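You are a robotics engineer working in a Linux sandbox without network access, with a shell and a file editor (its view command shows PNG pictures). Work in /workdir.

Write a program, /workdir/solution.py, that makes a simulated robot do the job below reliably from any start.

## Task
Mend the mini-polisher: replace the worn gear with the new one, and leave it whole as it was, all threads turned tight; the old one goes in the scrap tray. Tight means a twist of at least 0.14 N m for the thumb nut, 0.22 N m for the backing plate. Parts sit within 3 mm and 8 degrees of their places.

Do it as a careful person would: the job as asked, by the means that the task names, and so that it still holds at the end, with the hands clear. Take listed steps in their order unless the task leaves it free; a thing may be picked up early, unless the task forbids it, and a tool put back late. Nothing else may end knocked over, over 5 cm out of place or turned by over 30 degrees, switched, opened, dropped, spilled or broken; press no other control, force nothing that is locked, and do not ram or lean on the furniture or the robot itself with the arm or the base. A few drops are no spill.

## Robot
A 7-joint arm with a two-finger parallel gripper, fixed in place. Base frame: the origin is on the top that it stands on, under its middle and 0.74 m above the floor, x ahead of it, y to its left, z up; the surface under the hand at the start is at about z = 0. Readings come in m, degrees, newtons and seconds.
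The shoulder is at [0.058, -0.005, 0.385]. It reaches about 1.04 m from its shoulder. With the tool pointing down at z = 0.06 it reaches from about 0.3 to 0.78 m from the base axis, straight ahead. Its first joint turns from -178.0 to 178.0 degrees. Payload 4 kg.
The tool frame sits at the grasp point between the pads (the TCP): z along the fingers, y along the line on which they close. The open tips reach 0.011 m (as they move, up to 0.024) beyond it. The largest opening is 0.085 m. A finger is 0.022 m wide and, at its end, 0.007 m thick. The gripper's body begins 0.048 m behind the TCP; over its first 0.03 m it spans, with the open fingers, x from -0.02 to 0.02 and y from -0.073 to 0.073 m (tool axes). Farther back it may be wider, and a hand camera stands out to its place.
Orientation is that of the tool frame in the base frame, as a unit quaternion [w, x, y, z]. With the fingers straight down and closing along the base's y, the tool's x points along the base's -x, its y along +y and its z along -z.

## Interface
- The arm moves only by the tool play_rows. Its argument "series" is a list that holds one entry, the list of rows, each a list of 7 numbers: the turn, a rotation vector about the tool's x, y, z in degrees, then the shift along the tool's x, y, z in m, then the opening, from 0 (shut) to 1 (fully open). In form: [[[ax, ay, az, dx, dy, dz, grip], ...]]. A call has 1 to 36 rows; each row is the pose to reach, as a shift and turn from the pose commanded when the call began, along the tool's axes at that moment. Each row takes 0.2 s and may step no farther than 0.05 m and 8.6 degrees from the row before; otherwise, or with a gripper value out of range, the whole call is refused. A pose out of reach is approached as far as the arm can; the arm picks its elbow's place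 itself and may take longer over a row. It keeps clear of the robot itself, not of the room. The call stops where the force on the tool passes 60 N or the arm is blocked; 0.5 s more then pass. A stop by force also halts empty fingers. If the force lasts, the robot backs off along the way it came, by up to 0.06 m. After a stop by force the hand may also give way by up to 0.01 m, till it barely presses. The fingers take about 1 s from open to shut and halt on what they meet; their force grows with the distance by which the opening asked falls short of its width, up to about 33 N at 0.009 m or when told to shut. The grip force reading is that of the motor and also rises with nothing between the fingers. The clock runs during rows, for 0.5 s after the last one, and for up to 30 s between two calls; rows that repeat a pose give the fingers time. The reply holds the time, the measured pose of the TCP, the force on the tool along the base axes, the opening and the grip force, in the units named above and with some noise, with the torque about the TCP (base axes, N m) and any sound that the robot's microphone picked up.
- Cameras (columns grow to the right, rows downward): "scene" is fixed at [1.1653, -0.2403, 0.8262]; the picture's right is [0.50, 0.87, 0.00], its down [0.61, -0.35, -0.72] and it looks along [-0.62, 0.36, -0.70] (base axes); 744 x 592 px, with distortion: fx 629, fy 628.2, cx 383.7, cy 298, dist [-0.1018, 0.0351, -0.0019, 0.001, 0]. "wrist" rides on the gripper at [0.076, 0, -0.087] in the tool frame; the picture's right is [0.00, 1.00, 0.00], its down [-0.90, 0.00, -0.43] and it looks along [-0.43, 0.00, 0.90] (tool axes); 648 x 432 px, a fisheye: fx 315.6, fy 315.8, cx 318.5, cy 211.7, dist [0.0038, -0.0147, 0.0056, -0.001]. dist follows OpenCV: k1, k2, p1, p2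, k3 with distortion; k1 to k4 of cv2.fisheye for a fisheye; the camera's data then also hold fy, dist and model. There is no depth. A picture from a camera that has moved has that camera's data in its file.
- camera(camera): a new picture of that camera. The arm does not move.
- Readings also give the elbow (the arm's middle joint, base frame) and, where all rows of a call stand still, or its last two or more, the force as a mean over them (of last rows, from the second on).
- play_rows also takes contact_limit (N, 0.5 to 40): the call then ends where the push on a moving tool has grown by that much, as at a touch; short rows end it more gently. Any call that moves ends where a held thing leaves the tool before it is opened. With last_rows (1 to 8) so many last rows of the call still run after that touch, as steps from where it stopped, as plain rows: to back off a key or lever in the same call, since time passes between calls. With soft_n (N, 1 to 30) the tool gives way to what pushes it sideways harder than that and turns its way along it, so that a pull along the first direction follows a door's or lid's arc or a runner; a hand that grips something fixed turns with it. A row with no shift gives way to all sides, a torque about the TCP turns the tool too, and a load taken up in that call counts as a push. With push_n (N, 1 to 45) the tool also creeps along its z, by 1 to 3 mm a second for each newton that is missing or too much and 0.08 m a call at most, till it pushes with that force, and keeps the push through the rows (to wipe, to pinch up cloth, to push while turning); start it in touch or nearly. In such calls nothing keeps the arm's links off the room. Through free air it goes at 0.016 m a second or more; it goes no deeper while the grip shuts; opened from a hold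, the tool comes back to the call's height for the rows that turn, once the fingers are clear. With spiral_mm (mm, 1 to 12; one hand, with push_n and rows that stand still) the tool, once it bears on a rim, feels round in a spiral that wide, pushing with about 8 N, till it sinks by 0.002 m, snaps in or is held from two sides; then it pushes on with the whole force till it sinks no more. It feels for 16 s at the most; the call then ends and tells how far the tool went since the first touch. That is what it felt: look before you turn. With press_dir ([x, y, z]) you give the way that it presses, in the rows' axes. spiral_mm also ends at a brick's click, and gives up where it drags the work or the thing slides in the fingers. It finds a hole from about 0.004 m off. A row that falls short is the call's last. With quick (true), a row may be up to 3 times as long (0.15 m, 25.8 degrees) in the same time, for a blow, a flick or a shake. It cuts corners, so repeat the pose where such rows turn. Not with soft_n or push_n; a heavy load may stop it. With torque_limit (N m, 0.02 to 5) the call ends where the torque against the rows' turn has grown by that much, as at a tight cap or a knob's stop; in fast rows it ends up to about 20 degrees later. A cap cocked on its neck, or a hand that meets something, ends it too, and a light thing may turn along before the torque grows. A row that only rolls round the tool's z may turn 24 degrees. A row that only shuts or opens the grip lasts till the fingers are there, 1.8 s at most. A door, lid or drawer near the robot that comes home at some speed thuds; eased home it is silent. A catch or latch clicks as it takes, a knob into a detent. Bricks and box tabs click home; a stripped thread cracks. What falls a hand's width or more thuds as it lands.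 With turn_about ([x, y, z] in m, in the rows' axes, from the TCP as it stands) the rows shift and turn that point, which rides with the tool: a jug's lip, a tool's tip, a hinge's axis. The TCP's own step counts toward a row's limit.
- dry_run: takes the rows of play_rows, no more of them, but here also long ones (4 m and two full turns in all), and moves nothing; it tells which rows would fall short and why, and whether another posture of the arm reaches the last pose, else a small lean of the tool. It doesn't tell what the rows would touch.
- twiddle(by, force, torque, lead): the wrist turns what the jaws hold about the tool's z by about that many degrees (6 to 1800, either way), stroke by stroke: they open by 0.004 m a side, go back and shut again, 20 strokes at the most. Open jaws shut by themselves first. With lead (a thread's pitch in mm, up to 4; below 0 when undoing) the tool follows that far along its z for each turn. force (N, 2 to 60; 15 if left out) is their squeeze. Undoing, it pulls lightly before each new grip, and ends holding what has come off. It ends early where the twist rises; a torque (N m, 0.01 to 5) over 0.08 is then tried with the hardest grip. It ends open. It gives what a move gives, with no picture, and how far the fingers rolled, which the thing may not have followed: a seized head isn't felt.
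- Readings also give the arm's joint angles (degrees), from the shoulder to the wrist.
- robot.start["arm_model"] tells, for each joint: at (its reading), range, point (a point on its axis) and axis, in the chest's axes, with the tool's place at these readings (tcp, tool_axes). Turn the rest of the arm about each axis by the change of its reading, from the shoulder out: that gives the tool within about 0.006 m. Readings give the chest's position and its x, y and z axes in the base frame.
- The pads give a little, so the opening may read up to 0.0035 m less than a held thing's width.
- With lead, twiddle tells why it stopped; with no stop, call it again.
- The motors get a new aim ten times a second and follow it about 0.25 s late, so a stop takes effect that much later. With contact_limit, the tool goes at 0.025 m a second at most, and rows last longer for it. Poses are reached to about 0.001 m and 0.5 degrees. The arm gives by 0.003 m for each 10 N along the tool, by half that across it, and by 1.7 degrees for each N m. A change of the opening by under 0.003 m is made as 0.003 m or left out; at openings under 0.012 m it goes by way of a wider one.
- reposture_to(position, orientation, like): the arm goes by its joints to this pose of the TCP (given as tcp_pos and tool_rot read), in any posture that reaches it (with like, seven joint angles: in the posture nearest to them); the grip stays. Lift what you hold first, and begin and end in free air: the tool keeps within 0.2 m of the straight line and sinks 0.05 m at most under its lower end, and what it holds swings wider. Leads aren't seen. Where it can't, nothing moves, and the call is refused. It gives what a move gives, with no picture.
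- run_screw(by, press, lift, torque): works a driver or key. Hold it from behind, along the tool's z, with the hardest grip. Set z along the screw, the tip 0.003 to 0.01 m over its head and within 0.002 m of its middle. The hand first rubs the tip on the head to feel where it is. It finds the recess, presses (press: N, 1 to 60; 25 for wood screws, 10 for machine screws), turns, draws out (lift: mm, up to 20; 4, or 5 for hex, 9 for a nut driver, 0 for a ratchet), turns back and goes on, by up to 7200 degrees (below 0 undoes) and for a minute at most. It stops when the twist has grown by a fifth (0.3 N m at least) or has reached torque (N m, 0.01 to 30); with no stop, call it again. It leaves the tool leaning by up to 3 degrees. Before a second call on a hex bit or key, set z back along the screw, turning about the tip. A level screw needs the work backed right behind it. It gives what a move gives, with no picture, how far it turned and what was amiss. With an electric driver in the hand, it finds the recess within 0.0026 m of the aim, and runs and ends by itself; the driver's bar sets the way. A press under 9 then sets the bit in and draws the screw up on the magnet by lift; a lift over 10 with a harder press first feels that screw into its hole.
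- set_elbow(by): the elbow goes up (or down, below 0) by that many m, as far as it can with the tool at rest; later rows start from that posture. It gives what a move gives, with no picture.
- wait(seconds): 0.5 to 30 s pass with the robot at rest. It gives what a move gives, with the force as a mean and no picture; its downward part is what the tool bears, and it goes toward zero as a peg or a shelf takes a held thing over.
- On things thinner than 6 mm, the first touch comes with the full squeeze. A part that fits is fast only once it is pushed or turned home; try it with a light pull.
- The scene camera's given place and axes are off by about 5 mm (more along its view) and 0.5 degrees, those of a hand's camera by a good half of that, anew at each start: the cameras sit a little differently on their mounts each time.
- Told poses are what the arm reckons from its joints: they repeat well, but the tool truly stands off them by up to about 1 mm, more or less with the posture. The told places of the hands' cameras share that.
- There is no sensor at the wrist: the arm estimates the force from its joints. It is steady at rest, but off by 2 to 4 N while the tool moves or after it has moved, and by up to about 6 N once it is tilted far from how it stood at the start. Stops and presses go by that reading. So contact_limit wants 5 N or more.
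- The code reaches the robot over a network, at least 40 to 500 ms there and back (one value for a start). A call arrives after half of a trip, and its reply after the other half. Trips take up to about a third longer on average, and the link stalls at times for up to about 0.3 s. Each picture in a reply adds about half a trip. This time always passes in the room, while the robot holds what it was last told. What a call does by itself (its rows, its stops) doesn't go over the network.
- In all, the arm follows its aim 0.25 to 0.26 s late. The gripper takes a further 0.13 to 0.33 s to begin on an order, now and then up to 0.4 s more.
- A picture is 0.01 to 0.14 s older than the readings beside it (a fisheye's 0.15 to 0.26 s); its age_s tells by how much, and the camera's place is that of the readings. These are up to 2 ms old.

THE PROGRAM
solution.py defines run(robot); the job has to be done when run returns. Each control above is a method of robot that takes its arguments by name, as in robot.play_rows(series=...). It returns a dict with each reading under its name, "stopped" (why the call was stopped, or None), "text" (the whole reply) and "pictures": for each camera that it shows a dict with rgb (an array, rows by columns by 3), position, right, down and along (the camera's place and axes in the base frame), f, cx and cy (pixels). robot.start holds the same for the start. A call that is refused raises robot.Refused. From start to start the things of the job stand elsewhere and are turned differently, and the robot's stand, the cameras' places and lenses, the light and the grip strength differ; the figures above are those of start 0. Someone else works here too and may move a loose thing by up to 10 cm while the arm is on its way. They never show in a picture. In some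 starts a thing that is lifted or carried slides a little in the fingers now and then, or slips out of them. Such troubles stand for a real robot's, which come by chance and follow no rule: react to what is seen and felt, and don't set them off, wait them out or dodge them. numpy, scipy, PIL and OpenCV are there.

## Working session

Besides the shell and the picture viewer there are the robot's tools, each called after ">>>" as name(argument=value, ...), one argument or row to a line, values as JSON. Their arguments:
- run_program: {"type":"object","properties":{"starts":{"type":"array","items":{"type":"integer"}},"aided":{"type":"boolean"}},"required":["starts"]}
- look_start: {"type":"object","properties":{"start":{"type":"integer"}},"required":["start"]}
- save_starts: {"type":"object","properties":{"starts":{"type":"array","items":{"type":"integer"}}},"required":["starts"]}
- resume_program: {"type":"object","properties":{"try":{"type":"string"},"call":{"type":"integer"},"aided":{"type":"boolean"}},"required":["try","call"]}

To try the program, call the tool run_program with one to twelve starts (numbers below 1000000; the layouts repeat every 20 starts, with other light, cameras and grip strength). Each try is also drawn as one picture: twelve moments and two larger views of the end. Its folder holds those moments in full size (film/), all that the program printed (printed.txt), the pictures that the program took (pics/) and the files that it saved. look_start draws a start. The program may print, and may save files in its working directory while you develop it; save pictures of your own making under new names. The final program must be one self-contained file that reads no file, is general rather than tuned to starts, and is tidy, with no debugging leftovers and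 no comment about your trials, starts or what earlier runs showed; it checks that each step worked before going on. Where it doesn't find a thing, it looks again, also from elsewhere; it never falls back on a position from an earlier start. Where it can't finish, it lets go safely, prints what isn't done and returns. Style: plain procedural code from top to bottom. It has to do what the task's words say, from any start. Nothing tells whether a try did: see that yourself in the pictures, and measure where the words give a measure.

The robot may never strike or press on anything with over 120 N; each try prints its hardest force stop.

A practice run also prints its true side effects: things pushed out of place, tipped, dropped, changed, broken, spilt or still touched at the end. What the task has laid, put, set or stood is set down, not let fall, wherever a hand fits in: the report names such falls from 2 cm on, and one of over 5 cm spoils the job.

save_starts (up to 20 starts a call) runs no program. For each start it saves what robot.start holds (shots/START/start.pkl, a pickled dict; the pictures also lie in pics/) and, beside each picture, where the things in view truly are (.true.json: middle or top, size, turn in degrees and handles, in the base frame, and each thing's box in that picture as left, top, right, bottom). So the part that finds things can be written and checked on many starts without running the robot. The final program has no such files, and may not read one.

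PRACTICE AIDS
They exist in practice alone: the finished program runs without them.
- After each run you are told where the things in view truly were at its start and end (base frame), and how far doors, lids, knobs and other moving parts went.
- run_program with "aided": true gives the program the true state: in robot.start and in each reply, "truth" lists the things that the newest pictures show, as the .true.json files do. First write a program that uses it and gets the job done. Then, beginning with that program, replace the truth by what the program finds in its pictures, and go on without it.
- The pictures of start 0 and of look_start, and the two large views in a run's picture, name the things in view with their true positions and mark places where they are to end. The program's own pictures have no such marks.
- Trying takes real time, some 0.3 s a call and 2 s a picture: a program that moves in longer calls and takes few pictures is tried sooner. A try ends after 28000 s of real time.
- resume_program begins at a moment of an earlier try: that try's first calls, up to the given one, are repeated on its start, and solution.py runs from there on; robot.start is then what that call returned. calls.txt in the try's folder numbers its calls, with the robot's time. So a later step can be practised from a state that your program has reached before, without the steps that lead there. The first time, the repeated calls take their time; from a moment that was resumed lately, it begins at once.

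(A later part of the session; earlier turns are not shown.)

```bash
cd /workdir; ls; wc -l src/*; cat src/a_head.py src/a_parts.py src/b_cam.py
```

```text
dev
pics
runs
shots
solution.py
src
start0
truth_list.txt
   44 src/a_head.py
   32 src/a_parts.py
  111 src/b_cam.py
  147 src/c_see.py
  163 src/d_arm.py
   32 src/dbg.py
   95 src/e_plan.py
  195 src/f_hand.py
  256 src/g_work.py
   86 src/h_run.py
 1161 total
"""Mend the mini-polisher: strip it down, swap the worn gear for the new one and build it up again."""
import math
from types import SimpleNamespace

import cv2
import numpy as np
from scipy.optimize import least_squares
from scipy.spatial.transform import Rotation

MM = 0.001
FULL_OPENING = 0.085
BASE_AXIS = np.array([0.06, 0.0])
SHOULDER = np.array([0.06, 0.0, 0.385])
WRIST_TO_TCP = 0.31
STROKE = 300

arm = SimpleNamespace()
job = SimpleNamespace()


class Trouble(Exception):
    """A step that cannot be finished."""


class Slipped(Exception):
    """The part is no longer between the fingers."""


def unit(degrees):
    return np.array([math.cos(math.radians(degrees)), math.sin(math.radians(degrees))])


def bearing_of(vector):
    return math.degrees(math.atan2(vector[1], vector[0]))


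def wrap(degrees):
    return (degrees + 180) % 360 - 180


def length(vector):
    return float(np.linalg.norm(vector))


def part_model(name, width, span, height, seat, grasp, edges, face, stud=0, pitch=0.0, thread=0.0, twist=0.0,
               push_fit=False, squeeze=0.0):
    """A part, in mm. It is gripped across `width`, with the fingertips `grasp` above its foot, and its foot belongs at
    the height `seat`, on the spindle or on a stud. From above it shows circular `edges` and a coloured ring (`face`)."""
    return SimpleNamespace(name=name, width=width * MM, span=span * MM, height=height * MM, seat=seat * MM,
                           grasp=grasp * MM, edges=[r * MM for r in edges],
                           face=(face[0] * MM, face[1] * MM, face[2]), stud=stud,
                           pitch=pitch * MM, thread=thread * MM, twist=twist, push_fit=push_fit, squeeze=squeeze * MM)


PAD = part_model('foam pad', 56, 56, 22, 142.5, 4, [27.5], (0, 24, 'green'), squeeze=42)
PLATE = part_model('backing plate', 50, 50, 23, 119, 13, [22.8, 24.8], (0, 20, 'dark'),
                   pitch=1.5, thread=5, twist=0.45)
COLLAR = part_model('dust collar', 32, 32, 12, 107, 1.5, [6, 15.6], (7.5, 14, 'blue'))
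SEAL = part_model('grease seal', 27, 27, 8, 99, 1.2, [5.2, 13.2], (6.5, 12, 'pale'), push_fit=True)
RIGHT_NUT, LEFT_NUT = (part_model(name, 22, 22, 26, 83, 15, [3.45, 10.4], (4.5, 9.5, 'brass'),
                                  stud=side, pitch=1, thread=6, twist=0.24)
                       for name, side in (('right thumb nut', -1), ('left thumb nut', 1)))
COVER = part_model('gear cover', 42, 113, 24, 75, 12, [6, 20.6], (8, 19, 'pale'))
BEARING = part_model('ball bearing', 30, 30, 9, 85, 1.2, [5, 7.8, 12.5, 14.6], (8.5, 11.8, 'blue'), push_fit=True)
WORN_GEAR = part_model('worn gear', 22, 51, 22, 63, 13, [5.5, 10.5], (6.5, 20, 'brown'))
NEW_GEAR = part_model('new gear', 22, 51, 22, 63, 13, [5.5, 10.5], (6.5, 20, 'brass'))
TAKING_APART = [PAD, PLATE, COLLAR, SEAL, RIGHT_NUT, LEFT_NUT, COVER, BEARING, WORN_GEAR]
PUTTING_TOGETHER = [NEW_GEAR, BEARING, COVER, LEFT_NUT, RIGHT_NUT, SEAL, COLLAR, PLATE, PAD]

SPINDLE_TOP, STUD_TOP, STUD_OFFSET, EAR_HEIGHT = 0.131, 0.095, 0.046, 0.008
TRAY_AREA, TRAY_RIM, TRAY_FLOOR = 0.13 * 0.11, 0.03, 0.004
# The polisher as blocks: from, to (toward its tail), half width, height.
POLISHER_BLOCKS = [(-0.06, 0.25, 0.05, 0.01), (-0.035, 0.27, 0.035, 0.095), (-0.012, 0.012, 0.058, 0.11),
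                   (-0.028, 0.028, 0.028, 0.165)]


# ---------------------------------------------------------------- cameras

def camera_pose(picture, mount=None):
    """Place and axes of the camera; those of the wrist camera are corrected by its measured mounting error."""
    place = np.array(picture['position'], float)
    axes = np.column_stack([picture['right'], picture['down'], picture['along']])
    if picture['model'] != 'fisheye':
        return place, axes
    mount = job.mount if mount is None else mount
    return place + axes @ mount[:3], axes @ Rotation.from_rotvec(mount[3:]).as_matrix()


def project(picture, points, mount=None):
    """Pixels of points that are given in the base frame."""
    place, axes = camera_pose(picture, mount)
    x, y, z = np.moveaxis((np.asarray(points, float) - place) @ axes, -1, 0)
    k = picture['dist']
    if picture['model'] == 'fisheye':
        off_axis = np.hypot(x, y)
        angle = np.arctan2(off_axis, z)
        scale = angle * np.polyval([k[3], k[2], k[1], k[0], 1], angle ** 2) / np.maximum(off_axis, 1e-9)
        u, v = scale * x, scale * y
    else:
        x, y = x / np.maximum(z, 1e-3), y / np.maximum(z, 1e-3)
        r2 = np.minimum(x * x + y * y, 2.0)
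        scale = np.polyval([k[4], k[1], k[0], 1], r2)
        u = x * scale + 2 * k[2] * x * y + k[3] * (r2 + 2 * x * x)
        v = y * scale + 2 * k[3] * x * y + k[2] * (r2 + 2 * y * y)
    return np.stack([picture['f'] * u + picture['cx'], picture['fy'] * v + picture['cy']], -1)


def sample(image, pixels):
    """Image values at a two-dimensional array of pixels; zero outside the image."""
    pixels = pixels.astype(np.float32)
    return cv2.remap(image, pixels[..., 0], pixels[..., 1], cv2.INTER_LINEAR)


def plan_view(picture, centre, height, half, cell):
    """The picture redrawn as a map of the level plane at that height, and the x, y of each of its cells."""
    steps = np.arange(-round(half / cell), round(half / cell) + 1) * cell
    places = np.stack(np.meshgrid(centre[0] + steps, centre[1] + steps), -1)
    points = np.dstack([places, np.full(places.shape[:2], height)])
    return sample(picture['rgb'].astype(np.float32), project(picture, points)), places


def ramp(value, low, high):
    return np.clip((value - low) / (high - low), 0, 1)


def colour(image, name):
    """How surely each pixel has the named colour, from 0 to 1."""
    r, g, b = np.moveaxis(np.asarray(image, np.float32) + 6, -1, 0)
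    if name == 'green':
        return ramp(g / np.maximum(r, b), 1.12, 1.3)
    if name == 'red':
        return ramp(r / np.maximum(g, b), 1.55, 1.9) * ramp(r, 70, 110)
    if name == 'brass':
        glare = 0.25 * ramp(g, 215, 250)
        return ramp(np.minimum(r, 1.15 * g) / b + glare, 1.2, 1.45) * ramp(g / r, 0.52, 0.62) * ramp(r, 45, 80)
    if name == 'blue':
        return ramp(b / r, 1.3, 1.6)
    if name == 'brown':
        return ramp(r / np.maximum(g, b), 1.15, 1.35) * ramp(g / r, 0.8, 0.7) * ramp(g, 110, 80)
    if name == 'dark':
        return ramp(np.maximum(np.maximum(r, g), b), 130, 95)
    if name == 'pale':
        dimmest = np.minimum(np.minimum(r, g), b)
        return ramp(np.maximum(np.maximum(r, g), b) / dimmest, 1.45, 1.25) * ramp(dimmest, 70, 110)
    raise ValueError(name)


def disc(radius, inner=-1.0):
    """A kernel that averages over a disc or ring; the radii are in cells."""
    steps = np.arange(-math.ceil(radius), math.ceil(radius) + 1)
    distance = np.hypot(*np.meshgrid(steps, steps))
    kernel = np.clip(radius + 0.5 - distance, 0, 1) * np.clip(distance - inner + 0.5, 0, 1)
    return (kernel / kernel.sum()).astype(np.float32)


def peaks(score, count, spacing):
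    """The indices of the highest separate peaks of a map."""
    score, found = score.copy(), []
    for _ in range(count):
        row, column = np.unravel_index(np.argmax(score), score.shape)
        found.append((row, column))
        cv2.circle(score, (int(column), int(row)), int(spacing), -1e3, -1)
    return found


def spot_polisher(picture):
    """Rough place of the spindle and heading of the tail: a green pad with a red body leading away from it."""
    cell = 3 * MM
    view, places = plan_view(picture, BASE_AXIS, 0.16, 0.95, cell)
    green = colour(view, 'green')
    score = cv2.filter2D(green, -1, disc(0.027 / cell)) - cv2.filter2D(green, -1, disc(0.062 / cell, 0.046 / cell))
    score = cv2.GaussianBlur(score, (0, 0), 1.5)
    red = colour(picture['rgb'], 'red')
    headings = np.arange(-180, 180, 2.0)
    along, across = (a.ravel() for a in np.meshgrid(np.linspace(0.08, 0.16, 9), np.linspace(-0.03, 0.03, 7)))
    best = (0.25, None)
    for peak in peaks(score, 4, 0.05 / cell):
        body = [places[peak] + np.outer(along, unit(h)) + np.outer(across, unit(h + 90)) for h in headings]
        body = np.dstack([body, np.full((len(headings), len(along)), 0.06)])
        redness = sample(red, project(picture, body)).mean(1)
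        redness = sum(np.roll(redness, shift) for shift in range(-3, 4)) / 7
        merit = score[peak] * redness.max()
        if merit > best[0] and score[peak] > 0.6:
            best = (merit, (places[peak], headings[redness.argmax()]))
    return best[1]
```

```bash
cd /workdir; cat src/c_see.py src/d_arm.py
```

```text
# ---------------------------------------------------------------- finding things in pictures

def circle_points(centre, radii, count=48):
    """Points on level circles about a centre, by radius and angle, and the outward direction for each angle."""
    angles = np.linspace(0, 2 * np.pi, count, endpoint=False)
    spokes = np.column_stack([np.cos(angles), np.sin(angles), np.zeros(count)])
    return np.asarray(centre) + np.multiply.outer(radii, spokes), spokes[:, :2]


def roundness(view, radii, cell):
    """For each cell of a map, how well the edges around it run along circles of these radii, from -1 to 1."""
    smooth = cv2.GaussianBlur(np.sqrt(view), (0, 0), 0.8)
    slope = cv2.Sobel(smooth, -1, 1, 0) + 1j * cv2.Sobel(smooth, -1, 0, 1)
    grain = (slope ** 2).sum(2)
    grain /= np.abs(grain) + 4
    scores = []
    for radius in radii:
        ring = disc(radius / cell + 0.7, radius / cell - 0.7)
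        steps = np.arange(len(ring)) - len(ring) // 2
        twice = 2 * np.arctan2(steps[:, None], steps)
        scores.append(cv2.filter2D(grain.real, -1, ring * np.cos(twice))
                      + cv2.filter2D(grain.imag, -1, ring * np.sin(twice)))
    return np.mean(scores, 0)


def fit_circles(picture, centre, radii):
    """Refine the centre of concentric level circles from their edges; also gives the share of edges that agree."""
    image = cv2.GaussianBlur(picture['rgb'].astype(np.float32), (0, 0), 0.5)
    centre, agreed = np.array(centre, float), 0.0
    for span in (1.6 * MM, 1.1 * MM, 0.9 * MM):
        offsets = np.linspace(-span, span, 25)
        rows, gaps, weights = [], [], []
        for index, radius in enumerate(radii):
            inner, spokes = circle_points(centre, radius + offsets - 0.4 * MM)
            outer, _ = circle_points(centre, radius + offsets + 0.4 * MM)
            contrast = np.linalg.norm(sample(image, project(picture, outer)) - sample(image, project(picture, inner)),
                                      axis=2)
            best = contrast.argmax(0)
            rows.append(np.hstack([spokes, np.tile(np.eye(len(radii))[index], (len(spokes), 1))]))
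            gaps.append(offsets[best])
            weights.append(ramp(contrast.max(0), 4, 30) * (best > 0) * (best < len(offsets) - 1))
        rows, gaps, weights = np.vstack(rows), np.concatenate(gaps), np.concatenate(weights)
        misfit = np.zeros(len(gaps))
        for _ in range(6):
            trust = weights / (1 + (misfit / (0.25 * MM)) ** 2)
            change = np.linalg.solve(rows.T * trust @ rows + 0.05 * np.eye(rows.shape[1]), rows.T * trust @ gaps)
            misfit = gaps - rows @ change
        centre[:2] += change[:2]
        agreed = float(np.mean((weights > 0.2) & (np.abs(misfit) < 0.4 * MM)))
    return centre, agreed


def find_upright(picture, part, near, within, foot=0.0, by_colour=True):
    """The places of upright parts of that kind within some distance of `near`, with scores, the likeliest first."""
    cell = 0.8 * MM
    top = foot + part.height
    view, places = plan_view(picture, near, top, within + 0.03, cell)
    score = roundness(view, part.edges, cell) * (np.linalg.norm(places - near, axis=2) <= within)
    if by_colour:
        inner, outer, tint = part.face
        score *= cv2.filter2D(colour(view, tint), -1, disc(outer / cell, inner / cell - 0.5))
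    found = []
    for peak in peaks(score, 3, 0.012 / cell):
        if score[peak] > 0.3:
            centre, agreed = fit_circles(picture, [*places[peak], top], part.edges)
            found.append(SimpleNamespace(place=centre[:2], score=float(score[peak]), agreed=agreed))
    return found


def find_ears(picture, place, foot, expected):
    """The direction of the cover's ear that is nearest to the expected one, from the holes in its ears, or None."""
    cell = 0.6 * MM
    view, _ = plan_view(picture, place, foot + EAR_HEIGHT, STUD_OFFSET + 0.012, cell)
    directions = expected + np.arange(-90, 90, 1.0)
    spokes = np.array([unit(direction) for direction in directions]) * STUD_OFFSET / cell
    score = sample(roundness(view, [4 * MM], cell), len(view) // 2 + np.stack([spokes, -spokes]))
    best = np.argmax(score.sum(0) + score.max(0))
    if score[:, best].max() < 0.55:
        return None
    side = 1 if score[0, best] >= score[1, best] else -1
    hole = [*(place + side * STUD_OFFSET * unit(directions[best])), foot + EAR_HEIGHT]
    hole, _ = fit_circles(picture, hole, [4 * MM])
    return expected + wrap(bearing_of(side * (hole[:2] - place)) - expected)


def find_tray(picture):
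    """The middle of the red scrap tray, or None."""
    cell = 3 * MM
    red = (colour(picture['rgb'], 'red') > 0.6).astype(np.uint8)
    body = [[*on_polisher(x, y), z] for x in np.linspace(0.03, 0.275, 6) for y in (-0.036, 0.036) for z in (0.02, 0.1)]
    cv2.fillConvexPoly(red, cv2.convexHull(project(picture, body).astype(np.int32)), 0)
    view, places = plan_view({**picture, 'rgb': red}, job.spindle, TRAY_RIM, 0.6, cell)
    count, labels = cv2.connectedComponents(cv2.morphologyEx((view > 0.5).astype(np.uint8), cv2.MORPH_OPEN,
                                                             np.ones((5, 5))))
    best = (0.5, None)
    for label in range(1, count):
        inside = places[labels == label].astype(np.float32)
        middle, sides, _ = cv2.minAreaRect(inside)
        sizes = np.array([len(inside) * cell ** 2, sides[0] * sides[1]]) / TRAY_AREA
        merit = np.minimum(sizes, 1 / np.maximum(sizes, 1e-6)).min()
        if merit > best[0] and min(sides) > 0.085:
            best = (merit, np.array(middle))
    return best[1]


def bench_room(picture, centre, half):
    """A map of how far each place on the bench is from anything that is not bare top or mat, and its cells' x, y."""
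    cell = 2 * MM
    view, places = plan_view(picture, centre, 0.0, half, cell)
    view = cv2.GaussianBlur(view, (0, 0), 0.9)
    edges = cv2.morphologyEx(np.log(view + 40), cv2.MORPH_GRADIENT, np.ones((3, 3))).max(2) > 0.11
    grey = (view.max(2) < 1.25 * view.min(2)) & (view.min(2) > 70)
    mat = (colour(view, 'blue') > 0.5) & (view[..., 2] > 55)
    bare = np.pad((grey | mat) & ~edges, 1).astype(np.uint8)
    return cv2.distanceTransform(bare, cv2.DIST_L2, 5)[1:-1, 1:-1] * cell, places


def stud_places(spindle, heading):
    return [spindle + side * STUD_OFFSET * unit(heading + 90) for side in (-1, 1)]


def fit_polisher(pictures, spindle, heading):
    """Fit the spindle's place, the polisher's heading and the camera's mounting error to the nuts in the pictures."""
    top = LEFT_NUT.seat + LEFT_NUT.height
    mount_spread = np.array([3 * MM] * 3 + [0.006] * 3)
    for within in (0.016, 0.005):
        sightings = []
        for picture in pictures:
            for index, stud in enumerate(stud_places(spindle, heading)):
                for nut in find_upright(picture, LEFT_NUT, stud, within, LEFT_NUT.seat)[:1]:
                    if nut.score > 0.5 and nut.agreed > 0.6:
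                        sightings.append((picture, index, project(picture, [*nut.place, top])))
        if len(sightings) < 6:
            return None

        def misfit(values):
            studs = stud_places(values[:2], values[2])
            pixels = [project(picture, [*studs[index], top], values[3:]) - seen for picture, index, seen in sightings]
            return np.concatenate([*pixels, 0.3 * values[3:] / mount_spread])

        fit = least_squares(misfit, [*spindle, heading, *job.mount], x_scale=[MM, MM, 1, *mount_spread],
                            loss='soft_l1', f_scale=0.7)
        spindle, heading, job.mount = fit.x[:2], fit.x[2], fit.x[3:]
        log('calib', len(sightings), fit.x[:3], fit.x[3:] * 1000, 'rms', float(np.sqrt(np.mean(fit.fun[:-6] ** 2))))  # DBG
    return (spindle, heading) if np.median(np.abs(fit.fun[:-6])) < 1.0 else None


# ---------------------------------------------------------------- arm

def axes_of(quaternion):
    return Rotation.from_quat(np.roll(quaternion, -1)).as_matrix()


def tool_axes(heading, lean=0.0):
    """Fingers down with the camera's side toward the heading; a lean swings the fingertips toward that side."""
    return Rotation.from_euler('ZY', [heading, -lean], degrees=True).as_matrix() @ np.diag([1.0, -1.0, -1.0])


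def tip_reach(width):
    """How far the fingertips reach beyond the TCP at that opening."""
    link = 0.05715
    sine = 0.6428 - (FULL_OPENING - width) / 2 / link
    return 0.011 + link * (math.sqrt(1 - sine * sine) - 0.766)


def outward(place):
    """The heading that points away from the robot at that place; the wrist is in mid-range there."""
    return bearing_of(np.asarray(place)[:2] - BASE_AXIS)


def tcp():
    return np.array(arm.reply['tcp_pos'])


def lift_force():
    return arm.reply.get('mean force', arm.reply['force'])[2]


def resync():
    """Take the measured pose as the commanded one."""
    arm.place, arm.axes, arm.samples = tcp(), axes_of(arm.reply['tool_rot']), 1
    arm.heading += wrap(bearing_of([-arm.axes[1, 1], arm.axes[0, 1]]) - arm.heading)
    arm.lean = math.degrees(math.asin(np.clip(arm.axes[2, 0], -1, 1)))


def between_fingers(part):
    if part.squeeze:
        return arm.reply['grip_force'] > 0.6
    return part.width - 4 * MM < arm.reply['grip_width'] < part.width + 3 * MM


def play(rows, **options):
    """Play rows at the present opening; tells whether they ran to their end."""
    grip = min(1.0, arm.opening / FULL_OPENING)
    arm.reply = arm.robot.play_rows(series=[[[*map(float, row), grip] for row in rows]], **options)
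    show(arm.reply)  # DBG
    if job.hold and ('left the tool' in (arm.reply['stopped'] or '') or not between_fingers(job.hold.part)):
        job.hold = None
        resync()
        raise Slipped
    return not arm.reply['stopped'] and 'out of reach' not in arm.reply['text']


def move(place=None, heading=None, lean=None, opening=None, step=0.04, hold=0, free=True, **options):
    """Go straight to a pose; tells whether it was reached. In free air the readings trim the commanded pose."""
    start = np.array([*arm.place, arm.heading, arm.lean])
    goal = np.array([*(arm.place if place is None else place), arm.heading if heading is None else heading,
                     arm.lean if lean is None else lean])
    if opening is not None:
        arm.opening = opening
    way = goal - start
    count = max(1, math.ceil(length(way[:3]) / step), math.ceil(np.abs(way[3:]).sum() / 7.5))
    for first in range(0, count, 22):
        poses = [start + way * (i + 1) / count for i in range(first, min(count, first + 22))]
        rows = [[*Rotation.from_matrix(arm.axes.T @ tool_axes(*pose[3:])).as_rotvec(degrees=True),
                 *(pose[:3] - arm.place) @ arm.axes] for pose in poses]
        if not play(rows + rows[-1:] * hold, **options):
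            if arm.reply['stopped'] and length(way[3:]) < 1 < length(way[:3]) / MM:
                along = way[:3] / length(way[:3])
                arm.place = arm.place + along * ((tcp() - arm.place) @ along)
            else:
                resync()
            return False
        arm.place, arm.heading, arm.lean = poses[-1][:3], poses[-1][3], poses[-1][4]
        arm.axes = tool_axes(arm.heading, arm.lean)
        if free and length(way[:3]) > 5 * MM:
            arm.samples += 1
            gain = max(1 / arm.samples, 0.1)
            turn = Rotation.from_matrix(arm.axes.T @ axes_of(arm.reply['tool_rot'])).as_rotvec()
            arm.place = arm.place + gain * (tcp() - arm.place)
            arm.axes = arm.axes @ Rotation.from_rotvec(gain * turn).as_matrix()
    return True


def jaws(opening):
    """Open or shut the fingers; gives the width that they come to."""
    arm.opening = opening
    play([[0] * 6])
    return arm.reply['grip_width']


def roll(degrees, sink=0.0, **options):
    """Turn about the upright tool, clockwise seen from above, and sink meanwhile; tells whether it got there."""
    count = max(1, math.ceil(abs(degrees) / 22))
    done = play([[0, 0, degrees * i / count, 0, 0, sink * i / count] for i in range(1, count + 1)], **options)
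    share = 1.0
    if not done:
        middle = arm.heading - degrees / 2
        now = axes_of(arm.reply['tool_rot'])
        share = 0.5 - wrap(bearing_of(now[:, 0]) - middle) / degrees
    arm.place = arm.place - [0, 0, sink * share]
    arm.heading -= degrees * share
    arm.axes = arm.axes @ Rotation.from_euler('z', degrees * share, degrees=True).as_matrix()
    return done


def descend(height, beyond=5 * MM, step=2 * MM):
    """Go down gently to meet something with the TCP at about that height; gives how far above it the hand stands."""
    for _ in range(6):
        if move([*arm.place[:2], height - beyond], step=step, free=False, contact_limit=6):
            break
        stopped_at = tcp()[2]
        if stopped_at < height + 1.5 * MM:
            break
        move(arm.place - [0, 0, 2.5 * MM], hold=2, free=False)
        if stopped_at - tcp()[2] < 1.2 * MM:
            move([*arm.place[:2], tcp()[2]], free=False)
            break
    return tcp()[2] - height


def shove(axis, rise):
    """Push or pull one step along an upright axis, allowing for the way the loaded arm bends outward."""
    load = tcp()[2] - arm.place[2] - rise / 2
    return move([*(axis - 0.42 * load * unit(outward(axis))), arm.place[2] + rise], hold=2, free=False)


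def look(camera='wrist'):
    """A picture, taken once the arm has come to rest."""
    arm.reply = arm.robot.wait(seconds=0.5)
    DBG.n += 1  # DBG
    reply = arm.robot.camera(camera=camera)
    keep(reply, camera)  # DBG
    return reply['pictures'][camera]


def wake(robot):
    """Take over the arm, and bring it into a posture from which the wrist can roll far both ways."""
    arm.robot, arm.reply, arm.opening = robot, robot.start, FULL_OPENING
    joints = robot.start['joint angles']
    arm.heading = outward(tcp()) + joints[6]
    resync()
    if joints[1] > 0 and abs(joints[2]) < 90 and joints[3] > 0 and abs(joints[4]) < 90:
        return
    for turn in (0, 90, -90):
        heading = outward(tcp()) + turn
        orientation = np.roll(Rotation.from_matrix(tool_axes(heading)).as_quat(), 1)
        try:
            arm.reply = robot.reposture_to(position=[*map(float, tcp()[:2]), 0.45], orientation=orientation.tolist(),
                                           like=[outward(tcp()), 20, 0, 85, 0, 80, turn])
        except robot.Refused as refusal:
            log('refused', refusal)  # DBG
            continue
        show(arm.reply)  # DBG
        log(arm.reply['joint angles'])  # DBG
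        arm.heading = heading
        resync()
        return
```

```bash
cd /workdir; cat src/e_plan.py src/f_hand.py
```

```text
# ---------------------------------------------------------------- room for the hand

def on_polisher(along, across):
    return job.spindle + along * unit(job.heading) + across * unit(job.heading + 90)


def post_of(part):
    """Where the spindle or stud of a part stands, and the height of its top."""
    if part.stud:
        return on_polisher(0, part.stud * STUD_OFFSET), STUD_TOP
    return job.spindle, max(SPINDLE_TOP, part.seat)


def polisher_gap(points):
    """The level distance from each point to those bits of the polisher that reach up to it."""
    points = np.asarray(points)
    along, across = ((points[..., :2] - job.spindle) @ unit(job.heading + turn) for turn in (0, 90))
    gap = np.ones(along.shape)
    for start, end, half_width, top in POLISHER_BLOCKS:
        distance = np.hypot(along - np.clip(along, start, end), across - np.clip(across, -half_width, half_width))
        gap = np.where(points[..., 2] < top + 0.01, np.minimum(gap, distance), gap)
    return gap


def hand_points(place, axes, opening):
    """Points on the outside of the fingers, and of the rest of the hand with its camera, in the base frame."""
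    fingers = [[x, side * (opening / 2 + y), tip_reach(opening) - z]
               for x in (-0.011, 0, 0.011) for side in (-1, 1) for y, z in ((0.002, 0), (0.008, 0), (0.014, 0.025))]
    knuckles = [[x, side * (0.045 + opening / 3), -0.045] for x in (-0.02, 0.02) for side in (-1, 1)]
    palm = [[*(0.045 * unit(angle)), z] for angle in range(0, 360, 45) for z in (-0.085, -0.14)]
    camera = [[x, y, -0.075] for x in (0.06, 0.1) for y in (-0.025, 0.025)]
    return place + np.array(fingers) @ axes.T, place + np.array(knuckles + palm + camera) @ axes.T


def in_reach(place, axes):
    return 0.255 < length(place - WRIST_TO_TCP * axes[:, 2] - SHOULDER) < 0.715


def reachable_heading(heading, place):
    """The same heading, counted so that the wrist has it within its range at that place."""
    return outward(place) + wrap(heading - outward(place))


def pose_cost(place, heading, lean, opening, room=None):
    """How unfit a low pose of the hand is: out of reach, near the polisher or over things on the bench."""
    axes = tool_axes(heading, lean)
    fingers, body = hand_points(place, axes, opening)
    cost = 100.0 * (not in_reach(place, axes) or not in_reach(place + [0, 0, 0.05], axes))
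    cost += 100.0 * (abs(wrap(heading - outward(place))) > 160 or body[:, 2].min() < 0.012)
    cost += 30 * ramp(polisher_gap(fingers).min(), 0.006, 0) + 30 * ramp(polisher_gap(body).min(), 0.02, 0)
    if room is not None:
        gaps, places = room
        cell = places[0, 1, 0] - places[0, 0, 0]
        for points, weight in ((fingers, 3), (body, 3)):
            cost += weight * np.mean(sample(gaps, (points[None, :, :2] - places[0, 0]) / cell) < 0.004)
    return cost


def travel(place, heading, lean=0.0, opening=None, height=0.0):
    """Go to above a place, high enough for the hand and what it holds to pass over the polisher."""
    below_tcp = length(job.hold.foot) if job.hold else tip_reach(0)
    height = max(height, job.stack_top + 0.014 + below_tcp)
    if arm.place[2] < height - 0.004:
        move([*arm.place[:2], height], opening=arm.opening)
    heading = reachable_heading(heading, place)
    if abs(arm.lean) < 0.5 and abs(heading - arm.heading) > 60:
        on_the_way = outward(arm.place) + np.clip(heading - outward(arm.place), -STROKE / 2, STROKE / 2)
        roll(arm.heading - on_the_way)
    if not move([*place[:2], height], heading, lean, opening):
        return move([*place[:2], height], heading, lean)
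    return True


def look_at(place, heading=None, height=0.25):
    """A picture of the bench around a place, from as near above it as the arm can come."""
    heading = job.heading if heading is None else heading
    stand = place - 0.03 * unit(heading) - BASE_AXIS
    travel(BASE_AXIS + stand / length(stand) * np.clip(length(stand), 0.3, 0.66), heading, height=height)
    return look()


def room_for(part, room):
    """The best free spot on the bench for a part in a map of the room there, and how much is to spare around it."""
    gaps, places = room
    gaps = np.minimum(gaps, polisher_gap(np.dstack([places, np.zeros(gaps.shape)])) - 0.05)
    for other in TAKING_APART + [NEW_GEAR]:
        if other is not part and other.name in job.places:
            gaps = np.minimum(gaps, np.linalg.norm(places - job.places[other.name], axis=2) - other.span / 2)
    radius = np.linalg.norm(places - BASE_AXIS, axis=2)
    spare = np.where((radius > 0.34) & (radius < 0.66), gaps - part.span / 2, -1.0)
    merit = 20 * np.minimum(spare, 0.032) - np.linalg.norm(places - job.spindle, axis=2)
    best = np.unravel_index(np.argmax(merit), merit.shape)
    return places[best], float(spare[best])


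# ---------------------------------------------------------------- holding, picking up and setting down

def take_hold(part, foot, upright_lean=0.0):
    """Note how the part sits in the hand: where its foot is, and the lean of the tool at which it stands upright."""
    job.hold = SimpleNamespace(part=part, foot=(foot - tcp()) @ arm.axes * [1, 0, 1], lean=upright_lean,
                               ears=job.ears - arm.heading)


def let_go(part):
    job.hold = None
    jaws(part.width + 10 * MM)


def tcp_for(foot, heading):
    """Where the TCP must be for the held part to stand upright with its foot there."""
    return np.asarray(foot) - tool_axes(heading, job.hold.lean) @ job.hold.foot


def see_in_hand():
    """How the held part seems to sit: its shift in the tool's x and y, and that of the cover's ear; None if unseen."""
    picture, part = look(), job.hold.part
    axes = axes_of(arm.reply['tool_rot'])
    foot = tcp() + axes @ job.hold.foot
    found = find_upright(picture, part, foot[:2], 0.006, foot[2], by_colour=False)
    truth(part.name[-6:])  # DBG
    log('in hand', part.name, 'hold', job.hold.foot * 1000, [(np.round((f.place - foot[:2]) @ axes[:2, :2] * 1000, 2).tolist(), round(f.score, 2), round(f.agreed, 2)) for f in found])  # DBG
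    if not found:
        return None
    ear = 0.0
    if part is COVER:
        ears = find_ears(picture, found[0].place, foot[2], arm.heading)
        log('ears', ears, bearing_of(axes[:, 0]))  # DBG
        if ears is None:
            return None
        ear = math.radians(wrap(ears - bearing_of(axes[:, 0]))) * STUD_OFFSET
    return np.array([*(found[0].place - foot[:2]) @ axes[:2, :2], ear])


def spot_part(picture, part, near, within):
    """Where a picture shows the part upright on the bench, and not its twin or a look-alike; None if it does not."""
    others = [other for other in TAKING_APART + [NEW_GEAR] if other is not part]
    twins = [job.places[other.name] for other in others if other.face == part.face and other.name in job.places]
    found = find_upright(picture, part, near, within)
    truth(part.name[-6:])  # DBG
    log('spot', part.name, [(np.round(f.place, 4).tolist(), round(f.score, 2), round(f.agreed, 2)) for f in found])  # DBG
    for seen in found:
        if seen.score < 0.45 or any(length(seen.place - twin) < 0.015 for twin in twins):
            continue
        rivals = [rival.score + rival.agreed for other in others if other.face != part.face
                  for rival in find_upright(picture, other, seen.place, 0.01)]
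        log('rivals', np.array(rivals))  # DBG
        seen.ears = find_ears(picture, seen.place, 0.0, job.ears) if part is COVER else 0.0
        if seen.score + seen.agreed > max([0.9] + rivals) and seen.ears is not None:
            return seen
    return None


def search(part):
    """Look for a part where it was last seen and then all around the polisher."""
    around = [on_polisher(along, across * job.side) for along, across in
              ((0, 0.2), (-0.15, 0), (0, -0.15), (0.2, 0.2), (-0.2, 0.2), (0.25, -0.1), (-0.2, -0.15), (0.35, 0.1))]
    last = job.places.get(part.name, job.spindle)
    around.sort(key=lambda place: length(place - last))
    for index, place in enumerate([last, last] + around):
        picture = look_at(place, job.heading + 90 * job.side * (index == 1), 0.3 if index else 0.2)
        seen = spot_part(picture, part, place, 0.22 if index else 0.13)
        if seen:
            job.places[part.name] = seen.place
            return seen, picture
    raise Trouble(f'the {part.name} is nowhere to be seen')


def grasp_place(part, place, heading, lean):
    tips = np.array([*place, part.grasp + 0.011 * abs(math.sin(math.radians(lean)))])
    return tips - tip_reach(part.squeeze or part.width) * tool_axes(heading, lean)[:, 2]


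def plan_grasp(part, seen, picture):
    """The heading and lean at which the hand best gets at a part on the bench."""
    room = bench_room(picture, seen.place, 0.15)
    wish = job.heading if not part.pitch else outward(seen.place) + 120
    headings = [seen.ears, seen.ears + 180] if part is COVER else wish + np.arange(-180, 180, 15)

    def cost(pose):
        heading, lean = pose
        return (pose_cost(grasp_place(part, seen.place, heading, lean), heading, lean, part.width + 14 * MM, room)
                + 4 * (lean != 0) + abs(lean) / 10 + abs(wrap(heading - (seen.ears if part is COVER else wish))) / 200)

    heading, lean = min(((h, lean) for h in headings for lean in (0, 8, -8, 16, -16, 24, 32)), key=cost)
    log('plan', part.name, heading, lean, cost((heading, lean)))  # DBG
    return reachable_heading(heading, seen.place), lean


def pick_up(part):
    """Find a part on the bench, look at it again from close by and grip it."""
    for _ in range(6):
        seen, picture = search(part)
        heading, lean = plan_grasp(part, seen, picture)
        hover = grasp_place(part, seen.place, heading, lean) + [0, 0, 0.04]
        travel(hover, heading, lean, part.width + 14 * MM)
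        move(hover)
        close = spot_part(look(), part, seen.place, 0.012)
        if not close:
            continue
        job.places[part.name] = close.place
        if part is COVER:
            job.ears = close.ears
            heading += (close.ears - heading + 90) % 180 - 90
        place = grasp_place(part, close.place, heading, lean)
        move(place + [0, 0, part.height - part.grasp + 6 * MM], heading)
        if descend(place[2], beyond=0, step=4 * MM) > 4.5 * MM:
            continue
        jaws(part.squeeze)
        if between_fingers(part):
            take_hold(part, np.array([*close.place, 0.0]), lean)
            return
        jaws(part.width + 14 * MM)
    raise Trouble(f'the {part.name} cannot be picked up')


def set_down(spot):
    """Stand the held part on the bench; it stays in the hand if the bench is not felt where it should be."""
    part, lean = job.hold.part, job.hold.lean
    heading = min(arm.heading + np.arange(-180, 180, 15), key=lambda h: abs(h - arm.heading) / 200
                  + 100 * (abs(h - outward(spot)) > STROKE / 2)
                  + pose_cost(tcp_for([*spot, 0], h), h, lean, part.width + 10 * MM))
    place = tcp_for([*spot, 0], heading)
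    travel(place, heading, lean)
    if part is COVER:
        job.ears = arm.heading + job.hold.ears
    move(place + [0, 0, 0.03])
    if not -0.011 < descend(place[2], beyond=0.012, step=3 * MM) < 0.018:
        return False
    let_go(part)
    job.places[part.name] = spot
    move(arm.place + [0, 0, 0.04])
    return True


def survey_parking(height=0.27):
    """Map the free room beside the polisher, where the arm reaches well."""
    middle = min((on_polisher(along, 0.23 * job.side) for along in np.arange(-0.1, 0.35, 0.01)),
                 key=lambda place: abs(length(place - BASE_AXIS) - 0.55))
    job.room = bench_room(look_at(middle, height=height), middle, 0.3)


def park():
    """Stand the held part on a free spot beside the polisher."""
    part = job.hold.part
    for attempt in range(4):
        spot, spare = room_for(part, job.room)
        log('park', part.name, spot, spare)  # DBG
        if (spare > 0.018 or attempt and spare > 0.008) and set_down(spot):
            survey_parking()
            return
        survey_parking(0.27 + 0.04 * attempt)
    raise Trouble(f'there is no room to set down the {part.name}')


def scrap():
    """Lay the held part in the scrap tray, leaning the hand as far as it takes to reach there."""
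    part = job.hold.part
    for attempt in range(6):
        heading = outward(job.tray)
        spot = job.tray - 0.008 * unit(heading)

        def pose(lean):
            dip = part.span / 2 * abs(math.sin(math.radians(lean - job.hold.lean)))
            return np.array([*spot, TRAY_FLOOR + dip]) - tool_axes(heading, lean) @ job.hold.foot

        lean = next((lean for lean in range(0, 45, 2) if in_reach(pose(lean), tool_axes(heading, lean))), 45)
        travel(pose(lean)[:2] - 0.03 * unit(heading), heading, max(lean, 15))
        seen = find_tray(look())
        log('tray', seen, job.tray, lean)  # DBG
        if seen is None:
            seen = find_tray(look('scene'))
        if seen is None or length(seen - job.tray) > 0.01:
            job.tray = job.tray if seen is None else seen
            if seen is not None or attempt < 2:
                continue
        spot = (job.tray if seen is None else seen) - 0.008 * unit(heading)
        move(pose(lean) + [0, 0, 0.09], lean=lean)
        move(pose(lean) + [0, 0, TRAY_RIM + 0.008])
        if -0.011 < descend(pose(lean)[2], beyond=0.012, step=3 * MM) < 0.015:
            let_go(part)
            job.places[part.name] = spot
            move(arm.place + [0, 0, 0.09])
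            picture, tray = look(), job.tray
            found = find_upright(picture, part, spot, 0.06, TRAY_FLOOR)
            truth('worn')  # DBG
            log('in tray', [(np.round(f.place, 4).tolist(), round(f.score, 2), round(f.agreed, 2)) for f in found])  # DBG
            return
    raise Trouble(f'the {part.name} cannot be laid in the scrap tray')
```

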